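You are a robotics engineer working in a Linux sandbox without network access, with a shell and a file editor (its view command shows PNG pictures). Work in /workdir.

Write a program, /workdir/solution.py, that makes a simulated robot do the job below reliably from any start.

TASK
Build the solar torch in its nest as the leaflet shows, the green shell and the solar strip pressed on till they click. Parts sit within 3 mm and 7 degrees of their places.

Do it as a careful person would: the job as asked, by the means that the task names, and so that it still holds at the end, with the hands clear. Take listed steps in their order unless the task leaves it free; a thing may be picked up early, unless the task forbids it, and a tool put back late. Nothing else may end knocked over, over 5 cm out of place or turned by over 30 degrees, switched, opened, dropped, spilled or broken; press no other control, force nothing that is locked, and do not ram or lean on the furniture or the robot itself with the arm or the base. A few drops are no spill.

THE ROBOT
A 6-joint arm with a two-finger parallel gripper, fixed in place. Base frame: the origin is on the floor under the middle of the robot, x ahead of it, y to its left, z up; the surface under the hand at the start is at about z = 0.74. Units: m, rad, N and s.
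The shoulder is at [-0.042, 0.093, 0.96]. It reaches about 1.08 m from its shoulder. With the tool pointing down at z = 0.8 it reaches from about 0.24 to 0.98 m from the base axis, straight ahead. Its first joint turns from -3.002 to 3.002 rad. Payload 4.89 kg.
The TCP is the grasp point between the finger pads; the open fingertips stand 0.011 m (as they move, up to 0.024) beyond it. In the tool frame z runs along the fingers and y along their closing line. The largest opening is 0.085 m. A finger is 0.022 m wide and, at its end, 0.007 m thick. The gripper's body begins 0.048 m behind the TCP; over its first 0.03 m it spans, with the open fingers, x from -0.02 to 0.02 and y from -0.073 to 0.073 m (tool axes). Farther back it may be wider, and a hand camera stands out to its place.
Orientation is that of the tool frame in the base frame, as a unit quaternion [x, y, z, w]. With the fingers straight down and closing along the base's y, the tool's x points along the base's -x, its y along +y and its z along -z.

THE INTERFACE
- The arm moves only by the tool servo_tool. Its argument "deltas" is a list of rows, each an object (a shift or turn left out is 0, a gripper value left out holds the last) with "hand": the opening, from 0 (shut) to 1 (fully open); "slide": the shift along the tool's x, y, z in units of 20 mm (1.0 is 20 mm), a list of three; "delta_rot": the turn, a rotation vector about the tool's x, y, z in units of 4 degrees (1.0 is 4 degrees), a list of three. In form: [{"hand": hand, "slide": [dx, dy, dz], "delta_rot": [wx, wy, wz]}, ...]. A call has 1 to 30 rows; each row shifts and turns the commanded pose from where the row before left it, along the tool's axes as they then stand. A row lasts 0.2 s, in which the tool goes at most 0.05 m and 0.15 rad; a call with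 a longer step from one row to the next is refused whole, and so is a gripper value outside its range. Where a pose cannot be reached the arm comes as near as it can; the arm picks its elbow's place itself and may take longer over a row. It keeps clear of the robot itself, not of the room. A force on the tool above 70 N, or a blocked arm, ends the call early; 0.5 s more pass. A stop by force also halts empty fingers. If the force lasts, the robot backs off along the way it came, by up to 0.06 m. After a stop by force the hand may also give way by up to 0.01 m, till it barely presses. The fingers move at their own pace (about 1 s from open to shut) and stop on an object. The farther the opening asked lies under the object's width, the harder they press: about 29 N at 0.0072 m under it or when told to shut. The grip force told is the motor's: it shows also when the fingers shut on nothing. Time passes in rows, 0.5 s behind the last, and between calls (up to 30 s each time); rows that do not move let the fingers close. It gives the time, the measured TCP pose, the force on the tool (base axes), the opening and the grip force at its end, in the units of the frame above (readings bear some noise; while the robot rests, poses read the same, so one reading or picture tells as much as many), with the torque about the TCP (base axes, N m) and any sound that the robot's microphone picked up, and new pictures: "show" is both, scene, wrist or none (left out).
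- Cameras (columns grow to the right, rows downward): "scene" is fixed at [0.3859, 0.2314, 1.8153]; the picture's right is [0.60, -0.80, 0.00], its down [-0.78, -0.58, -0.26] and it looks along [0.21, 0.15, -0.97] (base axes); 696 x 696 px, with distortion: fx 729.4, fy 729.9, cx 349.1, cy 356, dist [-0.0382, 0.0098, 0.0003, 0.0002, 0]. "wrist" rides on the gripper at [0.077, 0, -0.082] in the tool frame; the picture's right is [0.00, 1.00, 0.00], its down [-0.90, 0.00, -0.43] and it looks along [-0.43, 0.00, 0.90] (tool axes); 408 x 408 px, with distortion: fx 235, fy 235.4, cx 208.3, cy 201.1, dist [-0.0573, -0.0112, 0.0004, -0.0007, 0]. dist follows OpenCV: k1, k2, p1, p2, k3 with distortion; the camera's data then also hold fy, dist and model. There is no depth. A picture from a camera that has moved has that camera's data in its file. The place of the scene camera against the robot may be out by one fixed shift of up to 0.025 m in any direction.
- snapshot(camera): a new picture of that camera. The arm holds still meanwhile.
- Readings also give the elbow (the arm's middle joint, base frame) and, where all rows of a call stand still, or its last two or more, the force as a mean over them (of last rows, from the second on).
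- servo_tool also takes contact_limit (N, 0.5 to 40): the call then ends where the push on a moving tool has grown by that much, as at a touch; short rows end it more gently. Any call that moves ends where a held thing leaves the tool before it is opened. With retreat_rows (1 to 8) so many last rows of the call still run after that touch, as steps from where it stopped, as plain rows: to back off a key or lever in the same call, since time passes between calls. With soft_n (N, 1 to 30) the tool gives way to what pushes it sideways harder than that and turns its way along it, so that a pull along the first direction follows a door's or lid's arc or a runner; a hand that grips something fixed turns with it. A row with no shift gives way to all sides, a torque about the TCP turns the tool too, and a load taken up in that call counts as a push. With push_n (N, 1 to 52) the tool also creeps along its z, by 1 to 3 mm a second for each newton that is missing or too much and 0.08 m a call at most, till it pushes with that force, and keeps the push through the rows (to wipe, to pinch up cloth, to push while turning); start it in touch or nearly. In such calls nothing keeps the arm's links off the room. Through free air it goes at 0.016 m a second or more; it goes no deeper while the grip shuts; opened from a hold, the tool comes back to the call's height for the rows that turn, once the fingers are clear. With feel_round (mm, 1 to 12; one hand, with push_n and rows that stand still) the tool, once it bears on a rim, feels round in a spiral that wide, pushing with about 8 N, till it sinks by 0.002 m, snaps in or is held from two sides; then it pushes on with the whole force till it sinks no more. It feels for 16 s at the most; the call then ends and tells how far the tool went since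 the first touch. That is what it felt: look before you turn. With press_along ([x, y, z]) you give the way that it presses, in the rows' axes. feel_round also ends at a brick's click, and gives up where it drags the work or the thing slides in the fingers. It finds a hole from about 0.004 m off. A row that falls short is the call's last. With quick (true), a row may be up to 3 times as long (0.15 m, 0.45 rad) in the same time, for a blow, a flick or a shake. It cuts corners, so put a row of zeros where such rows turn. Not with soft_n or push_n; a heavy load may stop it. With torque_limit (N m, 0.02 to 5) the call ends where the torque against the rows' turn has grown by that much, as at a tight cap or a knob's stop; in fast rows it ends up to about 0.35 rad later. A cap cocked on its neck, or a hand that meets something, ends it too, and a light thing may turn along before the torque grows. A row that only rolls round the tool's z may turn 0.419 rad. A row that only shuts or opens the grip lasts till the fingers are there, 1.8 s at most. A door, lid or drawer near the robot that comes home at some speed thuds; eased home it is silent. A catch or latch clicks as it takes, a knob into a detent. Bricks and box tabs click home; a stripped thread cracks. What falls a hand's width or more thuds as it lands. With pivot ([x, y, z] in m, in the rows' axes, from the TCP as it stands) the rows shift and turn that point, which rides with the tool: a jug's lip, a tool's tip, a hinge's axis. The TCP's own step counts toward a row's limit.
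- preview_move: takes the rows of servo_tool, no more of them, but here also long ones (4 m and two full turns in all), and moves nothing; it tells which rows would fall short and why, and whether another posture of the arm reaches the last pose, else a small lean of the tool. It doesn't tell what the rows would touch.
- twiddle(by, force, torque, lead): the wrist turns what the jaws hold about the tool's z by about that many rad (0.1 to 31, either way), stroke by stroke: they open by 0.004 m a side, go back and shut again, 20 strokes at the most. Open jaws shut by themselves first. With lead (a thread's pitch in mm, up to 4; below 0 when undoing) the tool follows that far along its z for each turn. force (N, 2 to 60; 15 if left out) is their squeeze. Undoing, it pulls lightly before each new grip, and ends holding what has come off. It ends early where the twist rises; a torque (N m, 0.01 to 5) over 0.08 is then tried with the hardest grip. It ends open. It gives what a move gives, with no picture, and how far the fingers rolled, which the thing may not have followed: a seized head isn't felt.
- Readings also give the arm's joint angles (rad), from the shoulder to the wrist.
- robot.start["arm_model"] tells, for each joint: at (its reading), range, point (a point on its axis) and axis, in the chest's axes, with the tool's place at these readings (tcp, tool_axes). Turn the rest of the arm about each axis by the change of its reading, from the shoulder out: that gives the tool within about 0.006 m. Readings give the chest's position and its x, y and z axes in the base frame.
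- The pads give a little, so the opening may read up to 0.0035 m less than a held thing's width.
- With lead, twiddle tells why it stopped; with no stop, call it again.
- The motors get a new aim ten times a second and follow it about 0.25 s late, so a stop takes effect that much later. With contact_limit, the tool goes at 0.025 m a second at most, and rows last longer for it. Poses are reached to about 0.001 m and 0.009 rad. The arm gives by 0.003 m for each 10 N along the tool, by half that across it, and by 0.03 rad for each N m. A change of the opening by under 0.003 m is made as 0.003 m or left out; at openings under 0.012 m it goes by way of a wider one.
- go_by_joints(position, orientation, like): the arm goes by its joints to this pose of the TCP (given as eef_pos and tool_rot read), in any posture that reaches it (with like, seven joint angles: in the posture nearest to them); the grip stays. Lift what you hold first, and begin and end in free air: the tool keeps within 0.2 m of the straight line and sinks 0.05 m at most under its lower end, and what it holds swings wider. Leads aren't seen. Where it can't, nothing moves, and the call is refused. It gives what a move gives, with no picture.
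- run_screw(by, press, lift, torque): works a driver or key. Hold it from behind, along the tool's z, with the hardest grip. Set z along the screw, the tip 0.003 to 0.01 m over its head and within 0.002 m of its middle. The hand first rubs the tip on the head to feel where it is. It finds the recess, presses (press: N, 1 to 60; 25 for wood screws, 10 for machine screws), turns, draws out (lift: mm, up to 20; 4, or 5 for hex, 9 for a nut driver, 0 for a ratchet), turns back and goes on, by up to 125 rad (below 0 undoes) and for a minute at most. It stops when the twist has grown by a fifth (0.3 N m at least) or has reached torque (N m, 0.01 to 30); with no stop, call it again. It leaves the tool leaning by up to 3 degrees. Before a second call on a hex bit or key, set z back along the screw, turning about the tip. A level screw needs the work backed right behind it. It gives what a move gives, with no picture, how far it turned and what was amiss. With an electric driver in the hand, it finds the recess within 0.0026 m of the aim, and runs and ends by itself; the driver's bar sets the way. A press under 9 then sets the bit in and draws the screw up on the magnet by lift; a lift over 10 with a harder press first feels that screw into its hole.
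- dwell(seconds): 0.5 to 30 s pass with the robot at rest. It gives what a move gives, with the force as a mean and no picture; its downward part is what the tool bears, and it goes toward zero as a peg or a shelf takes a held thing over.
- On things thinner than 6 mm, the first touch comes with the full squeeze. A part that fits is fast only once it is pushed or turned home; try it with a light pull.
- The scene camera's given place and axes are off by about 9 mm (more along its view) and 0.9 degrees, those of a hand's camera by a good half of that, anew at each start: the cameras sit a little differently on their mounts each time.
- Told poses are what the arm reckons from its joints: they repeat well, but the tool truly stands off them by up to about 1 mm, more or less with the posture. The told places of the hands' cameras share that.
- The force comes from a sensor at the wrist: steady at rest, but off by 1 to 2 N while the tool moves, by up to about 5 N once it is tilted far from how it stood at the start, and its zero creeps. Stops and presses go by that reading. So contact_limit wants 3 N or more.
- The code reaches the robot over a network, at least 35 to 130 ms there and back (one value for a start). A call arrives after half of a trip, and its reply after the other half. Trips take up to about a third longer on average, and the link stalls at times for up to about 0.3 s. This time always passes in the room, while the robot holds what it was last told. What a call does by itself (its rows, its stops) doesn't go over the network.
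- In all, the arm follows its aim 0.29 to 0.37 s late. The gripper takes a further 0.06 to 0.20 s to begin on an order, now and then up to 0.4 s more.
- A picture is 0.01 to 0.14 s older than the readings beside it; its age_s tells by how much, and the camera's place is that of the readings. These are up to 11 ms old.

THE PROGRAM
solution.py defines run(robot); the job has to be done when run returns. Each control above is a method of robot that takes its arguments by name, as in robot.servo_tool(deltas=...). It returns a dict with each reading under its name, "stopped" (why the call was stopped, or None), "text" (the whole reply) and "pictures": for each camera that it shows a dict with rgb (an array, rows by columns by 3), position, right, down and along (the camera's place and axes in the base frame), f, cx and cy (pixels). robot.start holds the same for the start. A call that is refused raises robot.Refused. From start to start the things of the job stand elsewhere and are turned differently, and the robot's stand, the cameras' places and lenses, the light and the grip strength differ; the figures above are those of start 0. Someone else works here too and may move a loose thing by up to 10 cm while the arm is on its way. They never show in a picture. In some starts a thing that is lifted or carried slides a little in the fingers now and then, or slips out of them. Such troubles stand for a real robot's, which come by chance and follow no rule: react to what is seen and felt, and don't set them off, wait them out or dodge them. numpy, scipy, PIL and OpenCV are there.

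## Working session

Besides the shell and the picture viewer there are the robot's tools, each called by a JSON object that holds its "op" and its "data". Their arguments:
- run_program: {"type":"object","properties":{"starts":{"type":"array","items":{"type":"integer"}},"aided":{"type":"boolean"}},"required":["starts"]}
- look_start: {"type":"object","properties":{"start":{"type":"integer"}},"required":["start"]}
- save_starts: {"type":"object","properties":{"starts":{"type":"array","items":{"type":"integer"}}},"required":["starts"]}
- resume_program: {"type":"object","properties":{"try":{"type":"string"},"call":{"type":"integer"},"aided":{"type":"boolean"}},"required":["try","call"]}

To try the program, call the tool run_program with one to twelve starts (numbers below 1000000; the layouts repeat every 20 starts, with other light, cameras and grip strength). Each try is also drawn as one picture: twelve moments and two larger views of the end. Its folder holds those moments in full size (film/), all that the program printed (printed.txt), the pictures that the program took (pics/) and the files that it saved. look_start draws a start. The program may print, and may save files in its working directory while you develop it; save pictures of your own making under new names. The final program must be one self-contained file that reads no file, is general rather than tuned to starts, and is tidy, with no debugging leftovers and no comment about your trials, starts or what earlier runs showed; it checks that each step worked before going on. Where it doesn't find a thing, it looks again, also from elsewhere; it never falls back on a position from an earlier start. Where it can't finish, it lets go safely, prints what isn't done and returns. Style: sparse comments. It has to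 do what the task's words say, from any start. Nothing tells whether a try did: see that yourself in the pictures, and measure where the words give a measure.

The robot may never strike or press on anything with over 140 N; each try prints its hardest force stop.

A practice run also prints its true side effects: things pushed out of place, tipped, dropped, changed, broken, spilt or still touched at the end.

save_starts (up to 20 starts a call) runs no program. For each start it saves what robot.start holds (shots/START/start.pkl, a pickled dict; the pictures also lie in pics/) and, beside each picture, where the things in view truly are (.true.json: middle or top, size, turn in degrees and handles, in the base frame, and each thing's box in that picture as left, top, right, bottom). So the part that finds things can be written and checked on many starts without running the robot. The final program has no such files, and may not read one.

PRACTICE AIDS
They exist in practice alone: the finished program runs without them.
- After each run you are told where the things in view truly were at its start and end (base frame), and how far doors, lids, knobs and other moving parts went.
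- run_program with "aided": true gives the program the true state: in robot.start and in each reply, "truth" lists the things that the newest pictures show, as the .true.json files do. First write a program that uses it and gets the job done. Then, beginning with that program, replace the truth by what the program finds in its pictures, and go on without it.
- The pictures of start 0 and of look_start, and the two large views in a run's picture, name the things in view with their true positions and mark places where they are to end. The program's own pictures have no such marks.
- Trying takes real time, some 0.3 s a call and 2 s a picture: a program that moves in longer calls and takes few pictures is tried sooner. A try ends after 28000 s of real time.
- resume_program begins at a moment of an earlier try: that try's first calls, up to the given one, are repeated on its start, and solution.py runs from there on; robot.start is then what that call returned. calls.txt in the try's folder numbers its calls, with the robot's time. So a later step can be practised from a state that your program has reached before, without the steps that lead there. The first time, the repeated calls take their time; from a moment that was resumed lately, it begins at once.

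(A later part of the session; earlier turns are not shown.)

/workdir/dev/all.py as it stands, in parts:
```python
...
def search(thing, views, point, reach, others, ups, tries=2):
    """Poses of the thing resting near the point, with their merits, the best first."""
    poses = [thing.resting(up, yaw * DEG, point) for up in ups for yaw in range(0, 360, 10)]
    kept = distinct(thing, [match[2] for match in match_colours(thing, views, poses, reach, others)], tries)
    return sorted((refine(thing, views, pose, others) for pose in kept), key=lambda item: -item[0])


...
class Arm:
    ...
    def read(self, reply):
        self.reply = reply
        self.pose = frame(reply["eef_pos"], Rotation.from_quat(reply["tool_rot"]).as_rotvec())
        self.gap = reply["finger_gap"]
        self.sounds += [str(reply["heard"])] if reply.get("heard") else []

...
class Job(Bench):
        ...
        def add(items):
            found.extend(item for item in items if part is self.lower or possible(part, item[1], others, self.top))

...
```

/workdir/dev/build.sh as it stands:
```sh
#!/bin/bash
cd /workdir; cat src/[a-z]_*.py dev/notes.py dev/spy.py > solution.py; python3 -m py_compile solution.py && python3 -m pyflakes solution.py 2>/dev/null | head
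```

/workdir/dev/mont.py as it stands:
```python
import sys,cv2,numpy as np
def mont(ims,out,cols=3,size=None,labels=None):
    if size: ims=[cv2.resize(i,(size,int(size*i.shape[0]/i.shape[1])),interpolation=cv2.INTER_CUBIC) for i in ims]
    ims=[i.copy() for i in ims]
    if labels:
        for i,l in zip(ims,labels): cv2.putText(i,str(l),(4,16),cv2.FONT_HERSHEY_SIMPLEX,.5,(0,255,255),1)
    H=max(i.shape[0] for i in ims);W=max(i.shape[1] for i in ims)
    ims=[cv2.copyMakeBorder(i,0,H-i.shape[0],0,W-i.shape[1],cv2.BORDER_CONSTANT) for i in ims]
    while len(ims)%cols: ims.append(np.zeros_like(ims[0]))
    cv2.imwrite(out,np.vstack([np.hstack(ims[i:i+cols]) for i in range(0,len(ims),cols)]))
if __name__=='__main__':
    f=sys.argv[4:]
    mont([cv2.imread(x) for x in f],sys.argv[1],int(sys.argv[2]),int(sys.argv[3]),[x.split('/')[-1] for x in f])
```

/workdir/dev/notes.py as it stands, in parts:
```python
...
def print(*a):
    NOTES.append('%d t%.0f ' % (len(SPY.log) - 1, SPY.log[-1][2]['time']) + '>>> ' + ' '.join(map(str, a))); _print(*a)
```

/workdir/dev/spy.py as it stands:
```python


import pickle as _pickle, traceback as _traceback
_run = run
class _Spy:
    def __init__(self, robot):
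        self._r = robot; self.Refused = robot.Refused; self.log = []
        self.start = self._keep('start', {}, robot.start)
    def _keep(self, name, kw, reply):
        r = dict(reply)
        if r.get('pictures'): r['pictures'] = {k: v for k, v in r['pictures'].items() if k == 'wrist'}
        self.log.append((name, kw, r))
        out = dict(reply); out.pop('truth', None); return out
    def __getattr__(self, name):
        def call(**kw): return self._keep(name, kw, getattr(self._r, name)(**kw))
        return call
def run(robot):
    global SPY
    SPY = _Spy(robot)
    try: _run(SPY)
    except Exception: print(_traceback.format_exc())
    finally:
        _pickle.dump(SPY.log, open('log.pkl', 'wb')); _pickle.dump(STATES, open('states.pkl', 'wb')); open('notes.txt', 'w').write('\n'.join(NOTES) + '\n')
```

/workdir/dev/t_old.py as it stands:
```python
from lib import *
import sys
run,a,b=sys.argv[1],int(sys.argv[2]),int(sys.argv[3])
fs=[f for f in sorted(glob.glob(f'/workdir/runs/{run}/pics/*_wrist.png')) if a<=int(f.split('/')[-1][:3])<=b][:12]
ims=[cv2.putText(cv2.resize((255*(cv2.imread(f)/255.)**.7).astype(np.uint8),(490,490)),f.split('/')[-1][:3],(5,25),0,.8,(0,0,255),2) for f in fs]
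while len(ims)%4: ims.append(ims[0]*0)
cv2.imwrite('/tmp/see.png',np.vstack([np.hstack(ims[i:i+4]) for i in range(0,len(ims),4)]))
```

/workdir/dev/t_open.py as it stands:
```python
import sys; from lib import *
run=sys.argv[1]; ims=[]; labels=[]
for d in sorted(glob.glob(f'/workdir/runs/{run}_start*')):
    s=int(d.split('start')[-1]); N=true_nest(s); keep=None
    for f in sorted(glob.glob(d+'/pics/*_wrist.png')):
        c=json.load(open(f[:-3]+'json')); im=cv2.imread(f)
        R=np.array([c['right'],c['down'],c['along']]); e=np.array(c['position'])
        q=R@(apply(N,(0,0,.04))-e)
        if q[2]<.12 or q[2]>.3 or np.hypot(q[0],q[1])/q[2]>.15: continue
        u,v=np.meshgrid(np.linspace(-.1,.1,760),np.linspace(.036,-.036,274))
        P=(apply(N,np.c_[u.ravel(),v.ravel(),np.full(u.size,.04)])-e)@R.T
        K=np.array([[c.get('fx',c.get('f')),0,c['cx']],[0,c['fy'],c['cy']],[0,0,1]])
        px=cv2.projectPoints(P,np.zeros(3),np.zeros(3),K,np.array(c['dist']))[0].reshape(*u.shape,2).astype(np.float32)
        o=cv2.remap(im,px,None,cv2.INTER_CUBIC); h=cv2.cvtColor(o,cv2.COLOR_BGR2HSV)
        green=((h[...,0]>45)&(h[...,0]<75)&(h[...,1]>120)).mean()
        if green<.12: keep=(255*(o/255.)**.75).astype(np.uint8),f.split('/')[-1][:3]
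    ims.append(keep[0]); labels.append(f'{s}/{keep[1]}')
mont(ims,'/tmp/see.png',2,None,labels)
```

View /tmp/see.png

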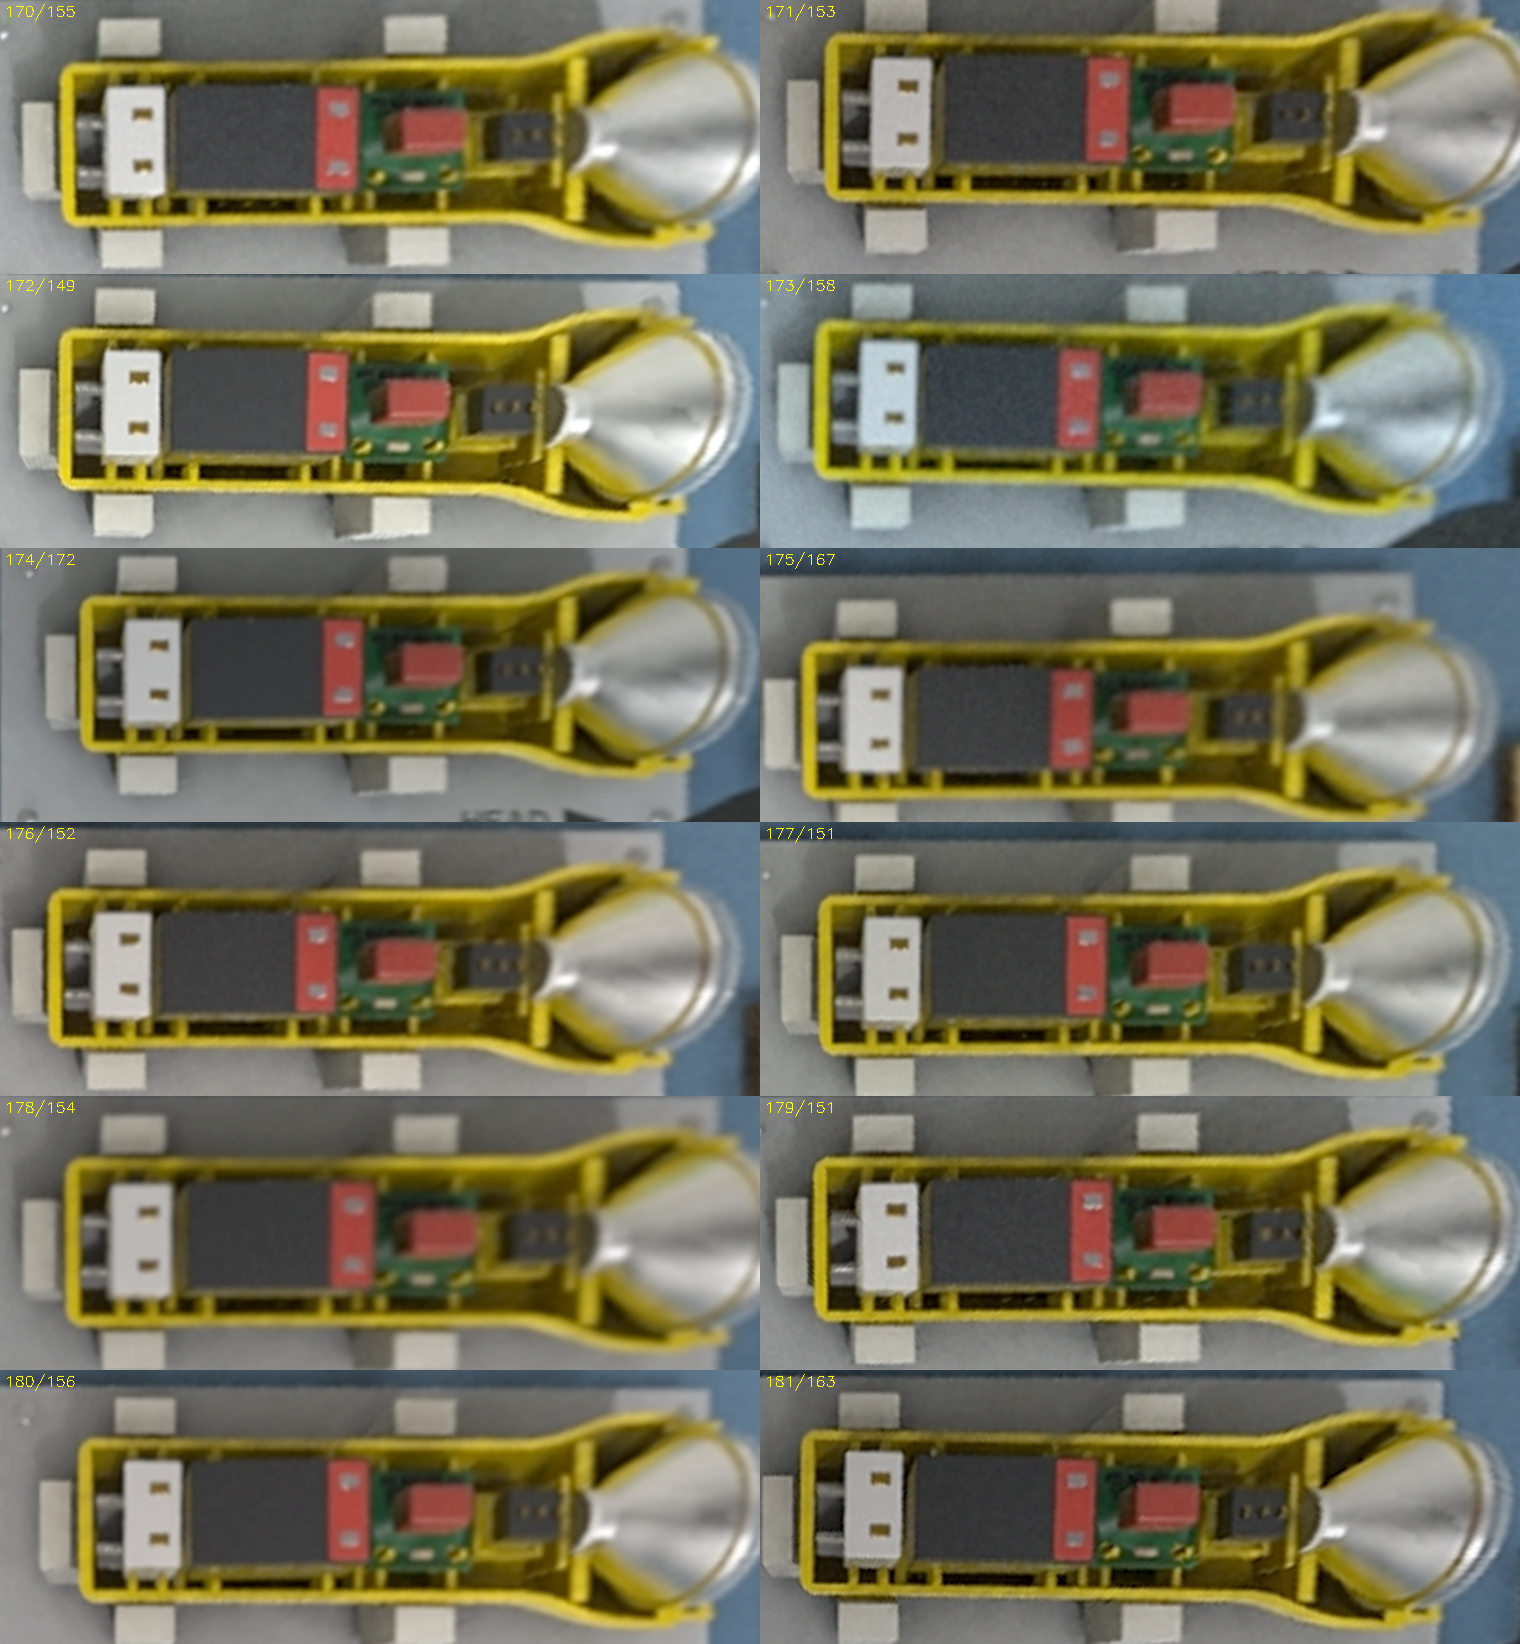

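```bash
cd /workdir/dev && export OMP_NUM_THREADS=1 OPENBLAS_NUM_THREADS=1 && sed -e 's/np.linspace(-.1,.1,760),np.linspace(.036,-.036,274)/np.linspace(.04,.125,340),np.linspace(.04,-.04,320)/' -e "s/mont(ims,'\/tmp\/see.png',2/mont(ims,'\/tmp\/lens.png',4/" t_open.py > t_open2.py && python t_open2.py 041; for s in 170 174 175 181; do echo $s $(ls ../runs/041_start$s/pics | grep wrist.png | cut -c1-3); done; python t_old.py 041_start181 55 82
```

```text
170 000 001 003 005 007 008 010 011 013 014 016 017 019 021 023 026 031 039 041 042 044 047 052 059 060 062 063 066 071 078 080 081 082 085 090 097 098 099 101 103 108 114 116 117 118 121 125 132 133 134 135 138 142 150 152 154 155 156 157 160 165 172 173 181 182 183 184 187 191 197 199
174 000 001 003 005 007 008 010 011 013 014 016 017 019 020 022 025 030 038 039 041 042 045 052 059 060 062 063 068 072 079 081 083 088 095 096 097 099 101 106 112 114 115 116 119 123 132 133 134 136 138 142 149 150 151 153 155 159 167 169 171 172 173 174 176 181 187 188 196 197 198 199 202 206 212 213
175 000 001 003 005 007 008 010 011 013 014 016 017 019 021 023 026 031 039 040 042 043 046 051 058 060 062 067 074 076 077 078 081 085 092 093 095 096 098 103 110 111 112 113 116 120 127 128 129 131 133 137 144 145 146 147 150 154 162 164 166 167 168 169 171 176 182 183 191 192 193 194 197 201 207 208
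181 000 001 003 005 007 008 010 011 013 014 016 017 019 020 022 025 030 038 040 041 043 044 046 048 053 060 062 063 064 067 072 081 082 085 092 093 094 096 098 103 109 110 112 113 115 120 126 127 129 130 132 137 143 144 145 147 149 153 160 161 162 163 164 166 168 172 179 180 187 188 190 191 193 197 204 205
```

View /tmp/lens.png

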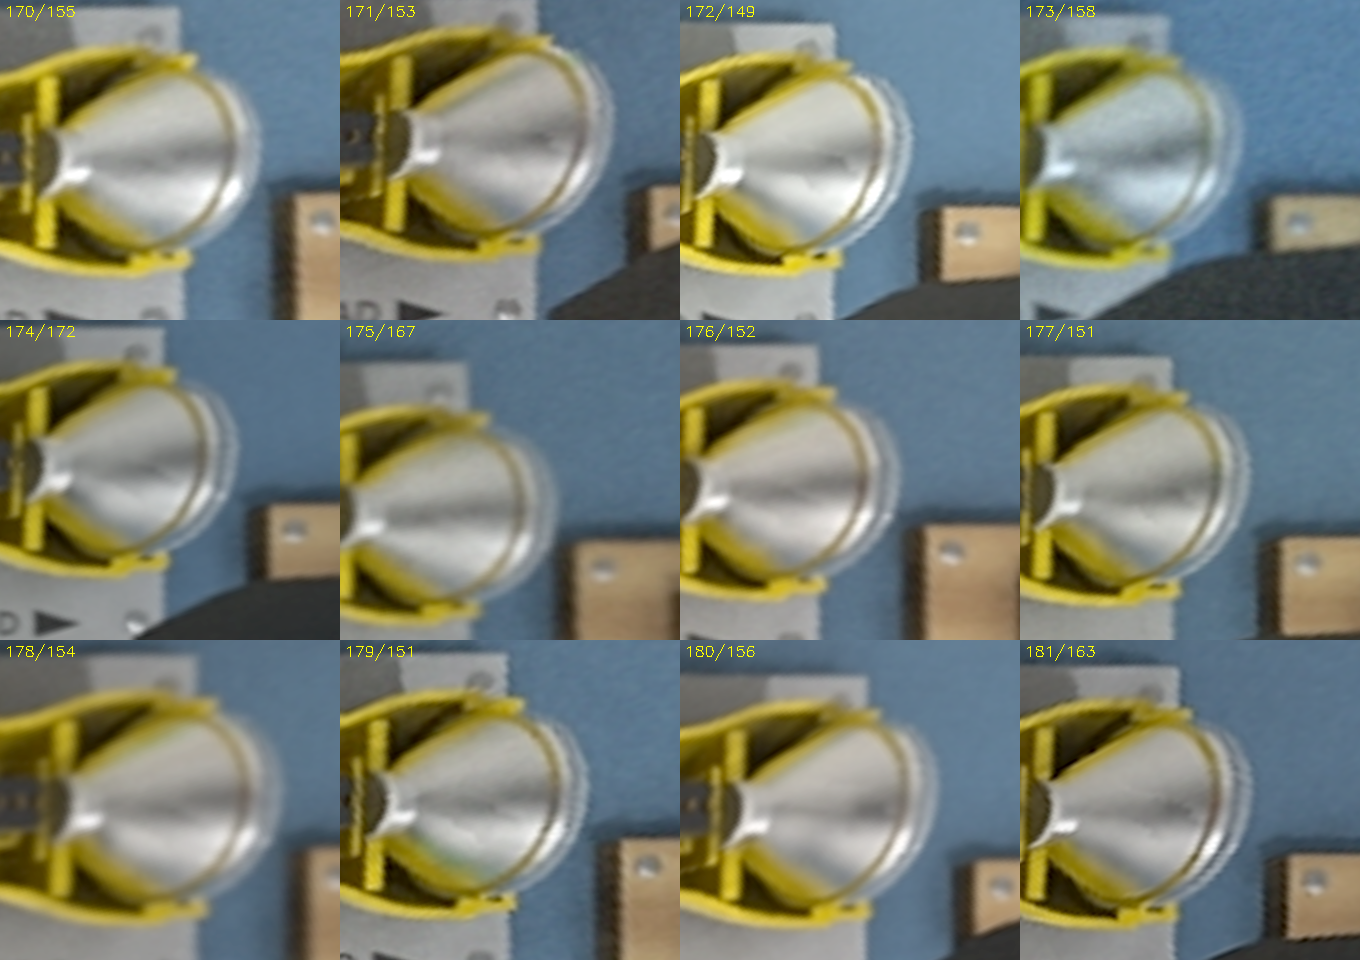

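View /tmp/see.png

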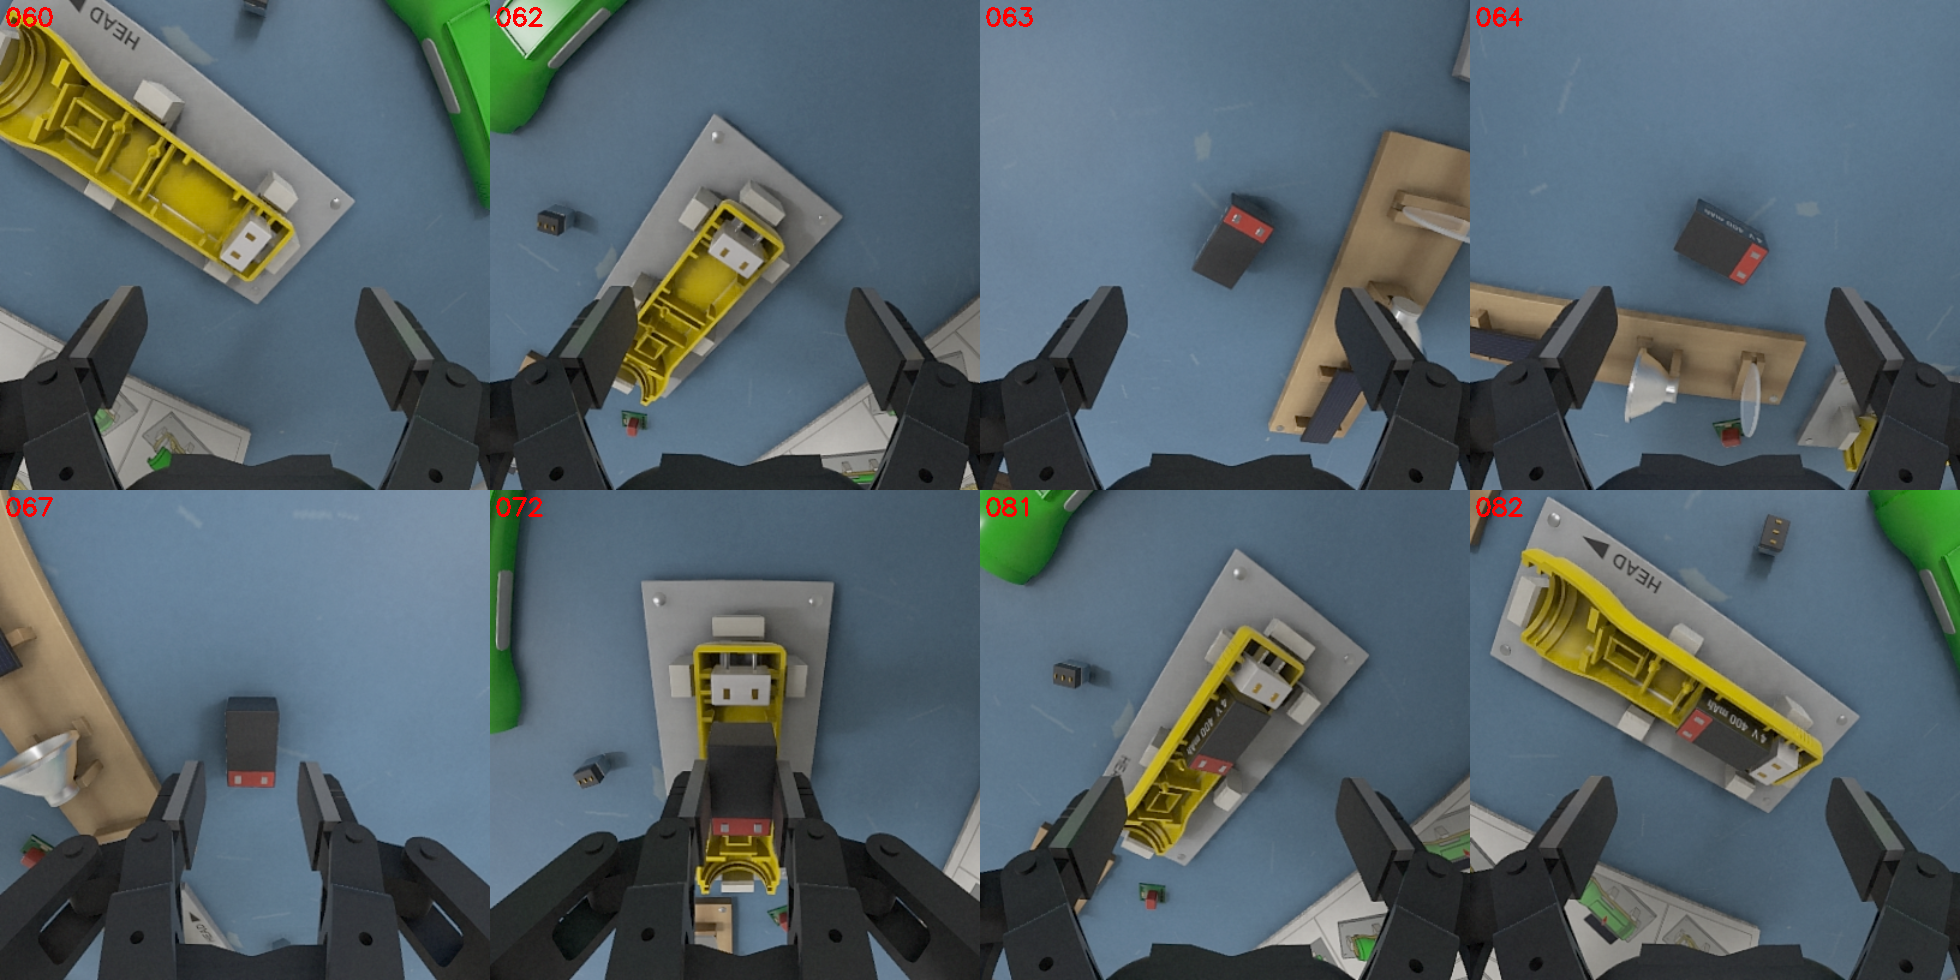

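```bash
cd /workdir/dev && export OMP_NUM_THREADS=1 OPENBLAS_NUM_THREADS=1 && sed -n 55,85p ../runs/041_start181/calls.txt | tr '\n' ';'; for k in 072 081 085; do cat ../runs/041_start181/pics/${k}_wrist.json | cut -c1-160; echo; done; python - <<'EOF'
import cv2,numpy as np
from mont import mont
ks=['067','072','081','082','085','092','093','094']
ims=[]
for k in ks:
    im=cv2.imread(f'/workdir/runs/041_start181/pics/{k}_wrist.png'); im=(255*(im/255.)**.7).astype(np.uint8)
    ims.append(im[90:350,80:340])
mont(ims,'/tmp/see.png',4,480,ks)
EOF
```

```text
55 222.6 s servo_tool;56 232.4 s servo_tool;57 233.8 s servo_tool;58 235.0 s servo_tool;59 236.4 s servo_tool;60 237.4 s servo_tool;61 240.8 s servo_tool;62 245.5 s servo_tool;63 247.1 s servo_tool;64 251.3 s servo_tool;65 254.0 s servo_tool;66 259.8 s servo_tool;67 261.5 s servo_tool;68 262.9 s servo_tool;69 263.9 s servo_tool;70 268.1 s servo_tool;71 272.8 s servo_tool;72 305.8 s servo_tool;73 310.5 s servo_tool;74 314.3 s servo_tool;75 319.5 s servo_tool;76 322.2 s servo_tool;77 323.6 s servo_tool;78 324.8 s servo_tool;79 327.8 s servo_tool;80 329.0 s servo_tool;81 330.6 s servo_tool;82 331.8 s servo_tool;83 333.2 s servo_tool;84 334.3 s servo_tool;85 338.1 s servo_tool;{"position": [0.5922, 0.4489, 0.9109], "right": [0.7057, 0.7081, 0.0253], "down": [0.6337, -0.6467, 0.4245], "along": [0.317, -0.2836, -0.905], "f": 235.0, "cx"

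{"position": [0.5739, 0.412, 0.9236], "right": [0.1907, 0.9816, 0.0009], "down": [0.8852, -0.1724, 0.432], "along": [0.4242, -0.0815, -0.9018], "f": 235.0, "cx"

{"position": [0.6973, 0.3426, 0.9186], "right": [-0.722, -0.6915, 0.0217], "down": [-0.6255, 0.6659, 0.4067], "along": [-0.2957, 0.2799, -0.9133], "f": 235.0, "
```

View /tmp/see.png

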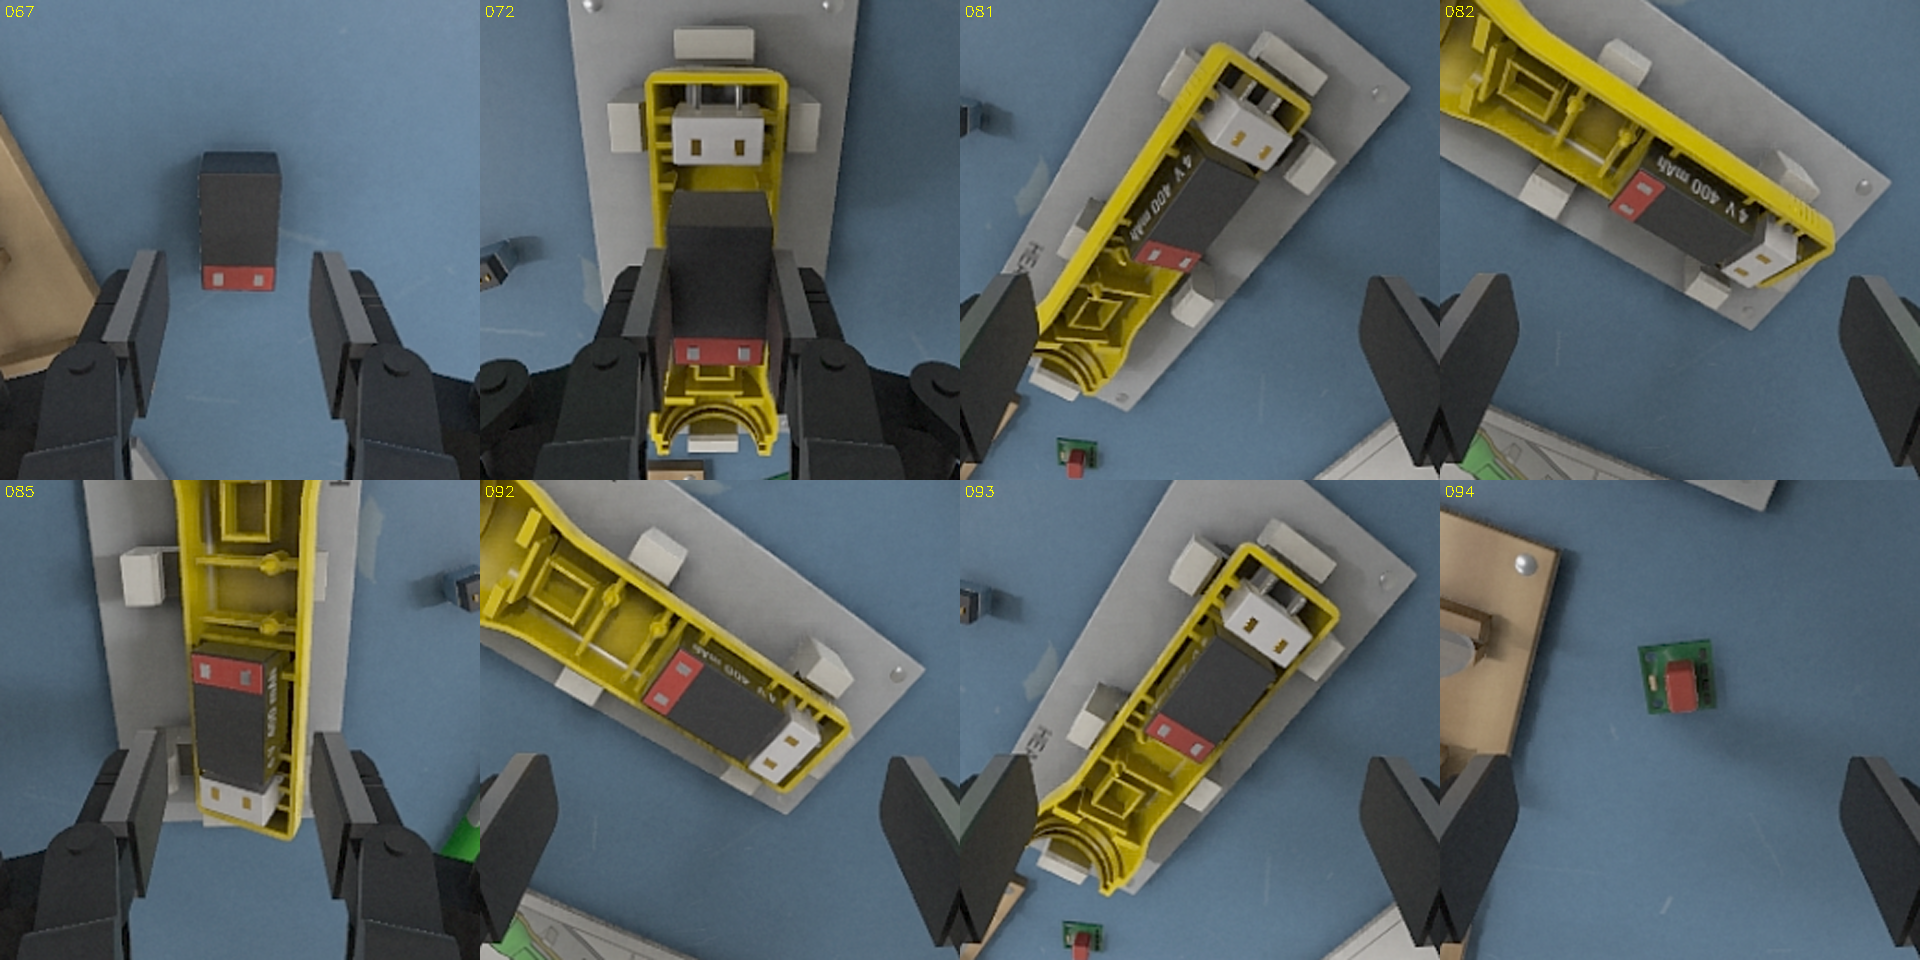

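```bash
cd /workdir && dev/build.sh && tail -3 solution.py
```

```text
    except Exception: print(_traceback.format_exc())
    finally:
        _pickle.dump(SPY.log, open('log.pkl', 'wb')); _pickle.dump(STATES, open('states.pkl', 'wb')); open('notes.txt', 'w').write('\n'.join(NOTES) + '\n')
```

{"op": "run_program", "data": {"starts": [181,174], "aided": true}}

```text
start 181: the program ran to its end; ended at 610 s after 207 calls; force stops 0; side effects: none; picture: runs/042_start181/film.png
truly, at the start (base frame, m): lower shell middle [0.534, 0.526, 0.75], turned -58.0 degrees; charging pin block middle [0.756, 0.413, 0.751], turned -110.0 degrees; torch battery middle [0.724, 0.119, 0.751], turned 115.0 degrees; circuit board middle [0.827, 0.283, 0.747], turned -18.0 degrees; switch block middle [0.603, 0.304, 0.75], turned 65.0 degrees; lamp cup middle [0.814, 0.173, 0.771], turned -135.0 degrees; round lens middle [0.769, 0.218, 0.771], turned -45.0 degrees; upper shell middle [0.485, 0.351, 0.754], turned -63.0 degrees; solar strip middle [0.882, 0.105, 0.76], turned -45.0 degrees
truly, at the end (base frame, m): lower shell middle [0.671, 0.374, 0.767], turned -45.0 degrees; round lens middle [0.726, 0.318, 0.779], turned -8.0 degrees; upper shell middle [0.67, 0.373, 0.794], turned -45.0 degrees; solar strip middle [0.662, 0.381, 0.798], turned -45.0 degrees; leaflet middle [0.87, 0.576, 0.873], turned -44.0 degrees
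pin block: it does not go in
The torch is built.

start 174: the program ran to its end; ended at 540 s after 184 calls; force stops 0; side effects: none; picture: runs/042_start174/film.png
truly, at the start (base frame, m): lower shell middle [0.085, 0.465, 0.75], turned 12.0 degrees; charging pin block middle [0.477, 0.651, 0.751], turned 140.0 degrees; torch battery middle [0.582, 0.819, 0.751], turned -113.0 degrees; circuit board middle [0.674, 0.618, 0.747], turned -14.0 degrees; switch block middle [0.254, 0.663, 0.75], turned 177.0 degrees; lamp cup middle [0.503, 0.548, 0.771], turned -90.0 degrees; round lens middle [0.44, 0.548, 0.771], turned 0.0 degrees; upper shell middle [-0.044, 0.603, 0.754], turned -27.0 degrees; solar strip middle [0.6, 0.548, 0.76], turned 0.0 degrees
truly, at the end (base frame, m): upper shell middle [0.261, 0.588, 0.794], turned 0.0 degrees; solar strip middle [0.249, 0.588, 0.798], turned 0.0 degrees; leaflet middle [0.271, 0.854, 0.873], turned 4.0 degrees
The torch is built.
```

```bash
cd /workdir && cp dev/final_040.py solution.py; grep -n -m1 'pin block' runs/042_start181/notes.txt; sed -n '/locate lower shell/,/circuit board/p' runs/042_start181/notes.txt | cut -c1-170 | head -75; echo; grep -E '>>>|down|felt' runs/042_start174/notes.txt | cut -c1-150
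```

```text
9:13 t53 find pin block [1.39] err [-0.25 0.781 -0.65] yaw -0 tilt 0/0
15 t81 locate lower shell [0.99 0.462 0.343]
15 t81 truth lower shell err [0.163 0.273 -1.32] yaw -0 tilt 5/5
15 t81 off seat lower shell [-204.66 10.94 -16.64] [0.766 -4.73 -13.07]
17 t89 hover lower shell 0.83 0.86 [0.085 0.041 -0.00]
19 t94 gripped lower shell 37.50 [0.051 0.00 0.289] 56.00
21 t99 in hand lower shell 0.412 0.412
21 t99 slid [-0.25 -0.00 0.498] [-0.00 0.464 -0.00]
21 t99 truth lower shell err [0.735 0.011 -1.64] yaw -0 tilt 0/2
23 t103 down lower shell [0 0] 0.621 -2.50 [0.065 -0.50 -0.62] False
28 t115 torch [0.89 0.89 0.614 0.80] [-0.19 -0.70 0.102] [2.83 0.024 -0.20]
28 t115 locate lower shell [1.03 1.03 1.03]
28 t115 truth lower shell err [0.295 0.89 -1.66] yaw -0 tilt 3/3
28 t115 off seat lower shell [-0.21 -0.02 0.00] [2.83 0.089 -0.19]
30 t124 locate pin block [0.675 0.572 0.408]
30 t124 truth pin block err [-8.19 -0.76 -1.18] yaw -180 tilt 0/0
30 t124 off seat pin block [105.71 151.20 -34.48] [-1.53 3.42 132.51]
32 t133 hover pin block 0.548 0.624 [-0.26 -0.08 0.006]
34 t137 gripped pin block 26.00 [-0.02 -0.00 0.448] 40.00
36 t144 in hand pin block 0.42 0.42
36 t144 slid [0.224 -0. -0.27] [0. 1.23 -0.]
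36 t144 truth pin block err [-7.72 0.288 0.39] yaw 180 tilt 3/3
38 t147 down pin block [0 0] 9.85 3.93 [-0.27 0.546 -9.83] True
39 t155 >>> felt pin block 10.05 [-1.50 -2.05 -10.14] stopped in row 7: it sank and bears again, or is held from two sides; the commanded pose is now the measured one
41 t158 in hand pin block 0.449 0.466
41 t158 slid [0.181 -0.19 0.105] [-0. 0.715 0.]
41 t158 truth pin block err [-7.52 0.738 -0.01] yaw 180 tilt 4/4
43 t161 down pin block [-1.30 0] 9.64 3.81 [-0.09 0.336 -9.64] True
44 t169 >>> felt pin block 9.74 [-0.68 -2.34 -9.85] stopped in row 7: it sank and bears again, or is held from two sides; the commanded pose is now the measured one
46 t172 in hand pin block 0.472 0.472
46 t172 slid [0.07 0.001 -0.00] [0. 0.333 -0.]
46 t172 truth pin block err [-7.42 0.223 -0.44] yaw 180 tilt 4/4
48 t175 down pin block [1.30 0] 9.65 3.81 [-0.71 0.141 -9.63] True
49 t184 >>> felt pin block 9.65 [-1.44 -2.26 -9.72] stopped in row 7: it sank and bears again, or is held from two sides; the commanded pose is now the measured one
51 t187 in hand pin block 0.449 0.449
51 t187 slid [-0.01 0.001 -0.03] [-0. -0.14 0.]
51 t187 truth pin block err [-7.01 0.23 -0.12] yaw 180 tilt 4/4
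53 t190 down pin block [0 1.30] 10.38 3.85 [-0.24 0.282 -10.38] True
54 t199 >>> felt pin block 9.88 [-1.67 -3.55 -10.02] stopped in row 7: it sank and bears again, or is held from two sides; the commanded pose is now the measured one
56 t202 in hand pin block 0.464 0.464
56 t202 slid [-0.00 0.001 -0.03] [-0. -0.06 0.]
56 t202 truth pin block err [-7.88 -0.28 -0.39] yaw -180 tilt 4/4
58 t205 down pin block [0 -1.30] 9.52 3.88 [-0.53 0.647 -9.48] True
59 t222 >>> felt pin block 9.32 [-2.56 3.69 -9.06] None
61 t226 >>> pin block: it does not go in
70 t245 locate pin block [0.94 0.81 0.562]
70 t245 truth pin block err [-1.27 -0.51 -0.73] yaw -0 tilt 0/0
70 t245 off seat pin block [138.69 -170.97 -17.96] [0.136 4.34 179.76]
72 t252 hover pin block 0.785 0.752 [0.097 -0.04 0.]
74 t256 gripped pin block 26.00 [-0.41 0.00 -0.79] 40.00
77 t266 in hand pin block 0.536 0.536
77 t266 slid [0.134 -0.00 -0.54] [-0. 0.793 -0.]
77 t266 truth pin block err [0.547 0.307 0.81] yaw -0 tilt 3/3
79 t269 down pin block [0 0] 3.48 2.96 [-0.36 -0.07 -3.48] False
84 t281 torch [0.541 0.83 0.82 0.82] [0.561 0.092 -0.05] [2.72 0.008 0.042]
84 t281 locate pin block [0.92 0.92 0.91]
84 t281 truth pin block err [0.757 0.528 -0.77] yaw 0 tilt 3/3
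84 t281 off seat pin block [-0.01 -0.64 0.00] [0.024 0.094 0.201]
86 t290 locate battery [0.74 0.604 0.606]
86 t290 truth battery err [-1.21 -0.41 -0.88] yaw 1 tilt 1/0
86 t290 off seat battery [251.13 -143.39 -20.12] [-0.20 3.26 161.08]
88 t296 hover battery 0.582 0.673 [-0.52 0.111 -0.00]
90 t301 gripped battery 26.00 [-0.05 -0.00 -0.70] 40.00
93 t311 in hand battery 0.83 0.85
93 t311 slid [-0.13 -0.00 -0.42] [0. 0.86 0.]
93 t311 truth battery err [0.171 0.556 -0.02] yaw -0 tilt 3/3
95 t314 down battery [0 0] 2.85 2.94 [-0.18 -0.27 -2.84] False
100 t326 torch [0.549 0.86 0.85 0.86] [0.505 0.021 0.088] [2.93 -0.01 0.025]
100 t326 locate battery [0.793 0.796 0.81]
100 t326 truth battery err [-0.01 0.356 -0.07] yaw 0 tilt 4/3
100 t326 off seat battery [0.091 0.018 0.00] [1.23 1.52 0.133]
102 t335 locate circuit board [0.88 0.684 0.458]

23 t111 down lower shell [0 0] 0.5 -2.50 [-0.50 0.186 -0.49] False
39 t156 down pin block [0 0] 9.66 3.22 [0.455 0.083 -9.66] True
40 t162 >>> felt pin block 2.56 [-2.89 0.82 -2.59] stopped in row 7: it sank and bears again, or is held from two sides; the commanded pose is now the
57 t211 down battery [0 0] 0.83 -2.50 [0.68 0.597 -0.56] True
70 t244 down battery [0 0] 3.18 3.25 [0.107 -0.05 -3.18] False
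85 t287 down circuit board [0 0] 0.6 -0.85 [-0.09 -0.24 -0.59] False
100 t326 down switch [0 0] 0.683 0.88 [-0.00 0.555 -0.70] False
115 t365 down lamp cup [0 0] 2.90 2.61 [0.118 0.039 -2.90] False
130 t400 down lens [0 0] 8.72 8.63 [-0.41 0.369 -8.71] False
149 t458 down green shell [0 0] 1.60 -2.50 [0.431 -0.47 -1.57] True
172 t513 down solar strip [0 0] 2.50 2.02 [0.284 -0.36 -2.50] False
184 t540 >>> The torch is built.
```

```bash
cd /workdir && sed -n '/locate pin block/,/locate circuit/p' runs/042_start174/notes.txt | cut -c1-150 | grep -E 'locate|truth|detour|slid'; echo; python - <<'EOF'
import glob,re,collections
tot=collections.Counter(); bad=[]
for f in sorted(glob.glob('/workdir/runs/0[234]*_start*/notes.txt')):
    run=f.split('/')[-2]
    if int(run[:3])<24: continue
    L=open(f).read().split('\n'); seen=set()
    for i,l in enumerate(L):
        m=re.match(r'(\d+) t\d+ locate (.*?) \[',l)
        if m and m[2] not in seen and i+1<len(L) and ' truth ' in L[i+1]:
            seen.add(m[2]); tot[m[2]]+=1
            e=re.search(r'err \[(.*?)\] yaw (-?\d+) tilt (\d+)/(\d+)',L[i+1])
            d=[float(x) for x in e[1].split()]; yaw=abs(int(e[2]))
            if m[2] in('switch','solar strip'): yaw=min(yaw,180-yaw)
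            if m[2] in('lamp cup','lens'): yaw=0
            if yaw>10 or max(map(abs,d))>3.5 or (abs(int(e[3])-int(e[4]))>10 and m[2] not in('lamp cup','lens')): bad.append((run,l[:90],L[i+1].split('err')[1]))
print(tot)
for b in bad: print(*b)
EOF
```

```text
30 t131 locate pin block [0.99 0.90 0.528]
30 t131 truth pin block err [-0.17 0.08 -1.18] yaw -0 tilt 0/0
37 t153 slid [-0.05 0.065 0.449] [0. -0.26 -0.00]
37 t153 truth pin block err [-0.94 -0.52 -0.78] yaw -0 tilt 1/2
46 t176 locate pin block [0.94 0.93 0.93]
46 t176 truth pin block err [0.108 -0.29 -0.49] yaw -0 tilt 1/1
48 t186 locate battery [0.777 0.633 0.634]
48 t186 truth battery err [0.197 0.149 -0.90] yaw -1 tilt 1/0
48 t186 detour battery [0.209 0.454 -0.87] 0.026 [0.00 0.00 1.00]
55 t208 slid [0.102 -0. 0.018] [0. 0.757 -0.]
55 t208 truth battery err [0.542 -0.01 -0.11] yaw -0 tilt 1/1
62 t225 locate battery [0.78 0.649 0.649]
62 t225 truth battery err [-0.26 -0.58 -1.08] yaw -0 tilt 1/0
68 t242 slid [-0.10 0.003 0.019] [0.001 0.749 0.001]
68 t242 truth battery err [-0.09 -0.28 -0.71] yaw -0 tilt 1/2
75 t257 locate battery [0.69 0.81 0.81]
75 t257 truth battery err [-0.05 0.469 -0.49] yaw -1 tilt 2/1
77 t266 locate circuit board [0.88 0.655 0.519]

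Counter({'pin block': 100, 'lower shell': 99, 'battery': 97, 'circuit board': 97, 'switch': 97, 'lamp cup': 94, 'lens': 94, 'green shell': 93, 'solar strip': 92})
029_start92 82 t313 locate switch [[0.147 0.187] [0.106 0.213] [0.551 0.144] [0.542 0.146] [0.551 0.14  [-77.28 628.45 -1.13] yaw -5 tilt 111/0
030_start100 39 t158 locate pin block [[0.424 0.585] [0.362 0.597] [0.305 0.635]]  [-5.09 0.056 -3.24] yaw -177 tilt 128/0
033_start139 105 t438 locate switch [0.706 0.503 0.473]  [-0.39 0.14 -1.02] yaw 78 tilt 90/90
042_start181 30 t124 locate pin block [0.675 0.572 0.408]  [-8.19 -0.76 -1.18] yaw -180 tilt 0/0
```

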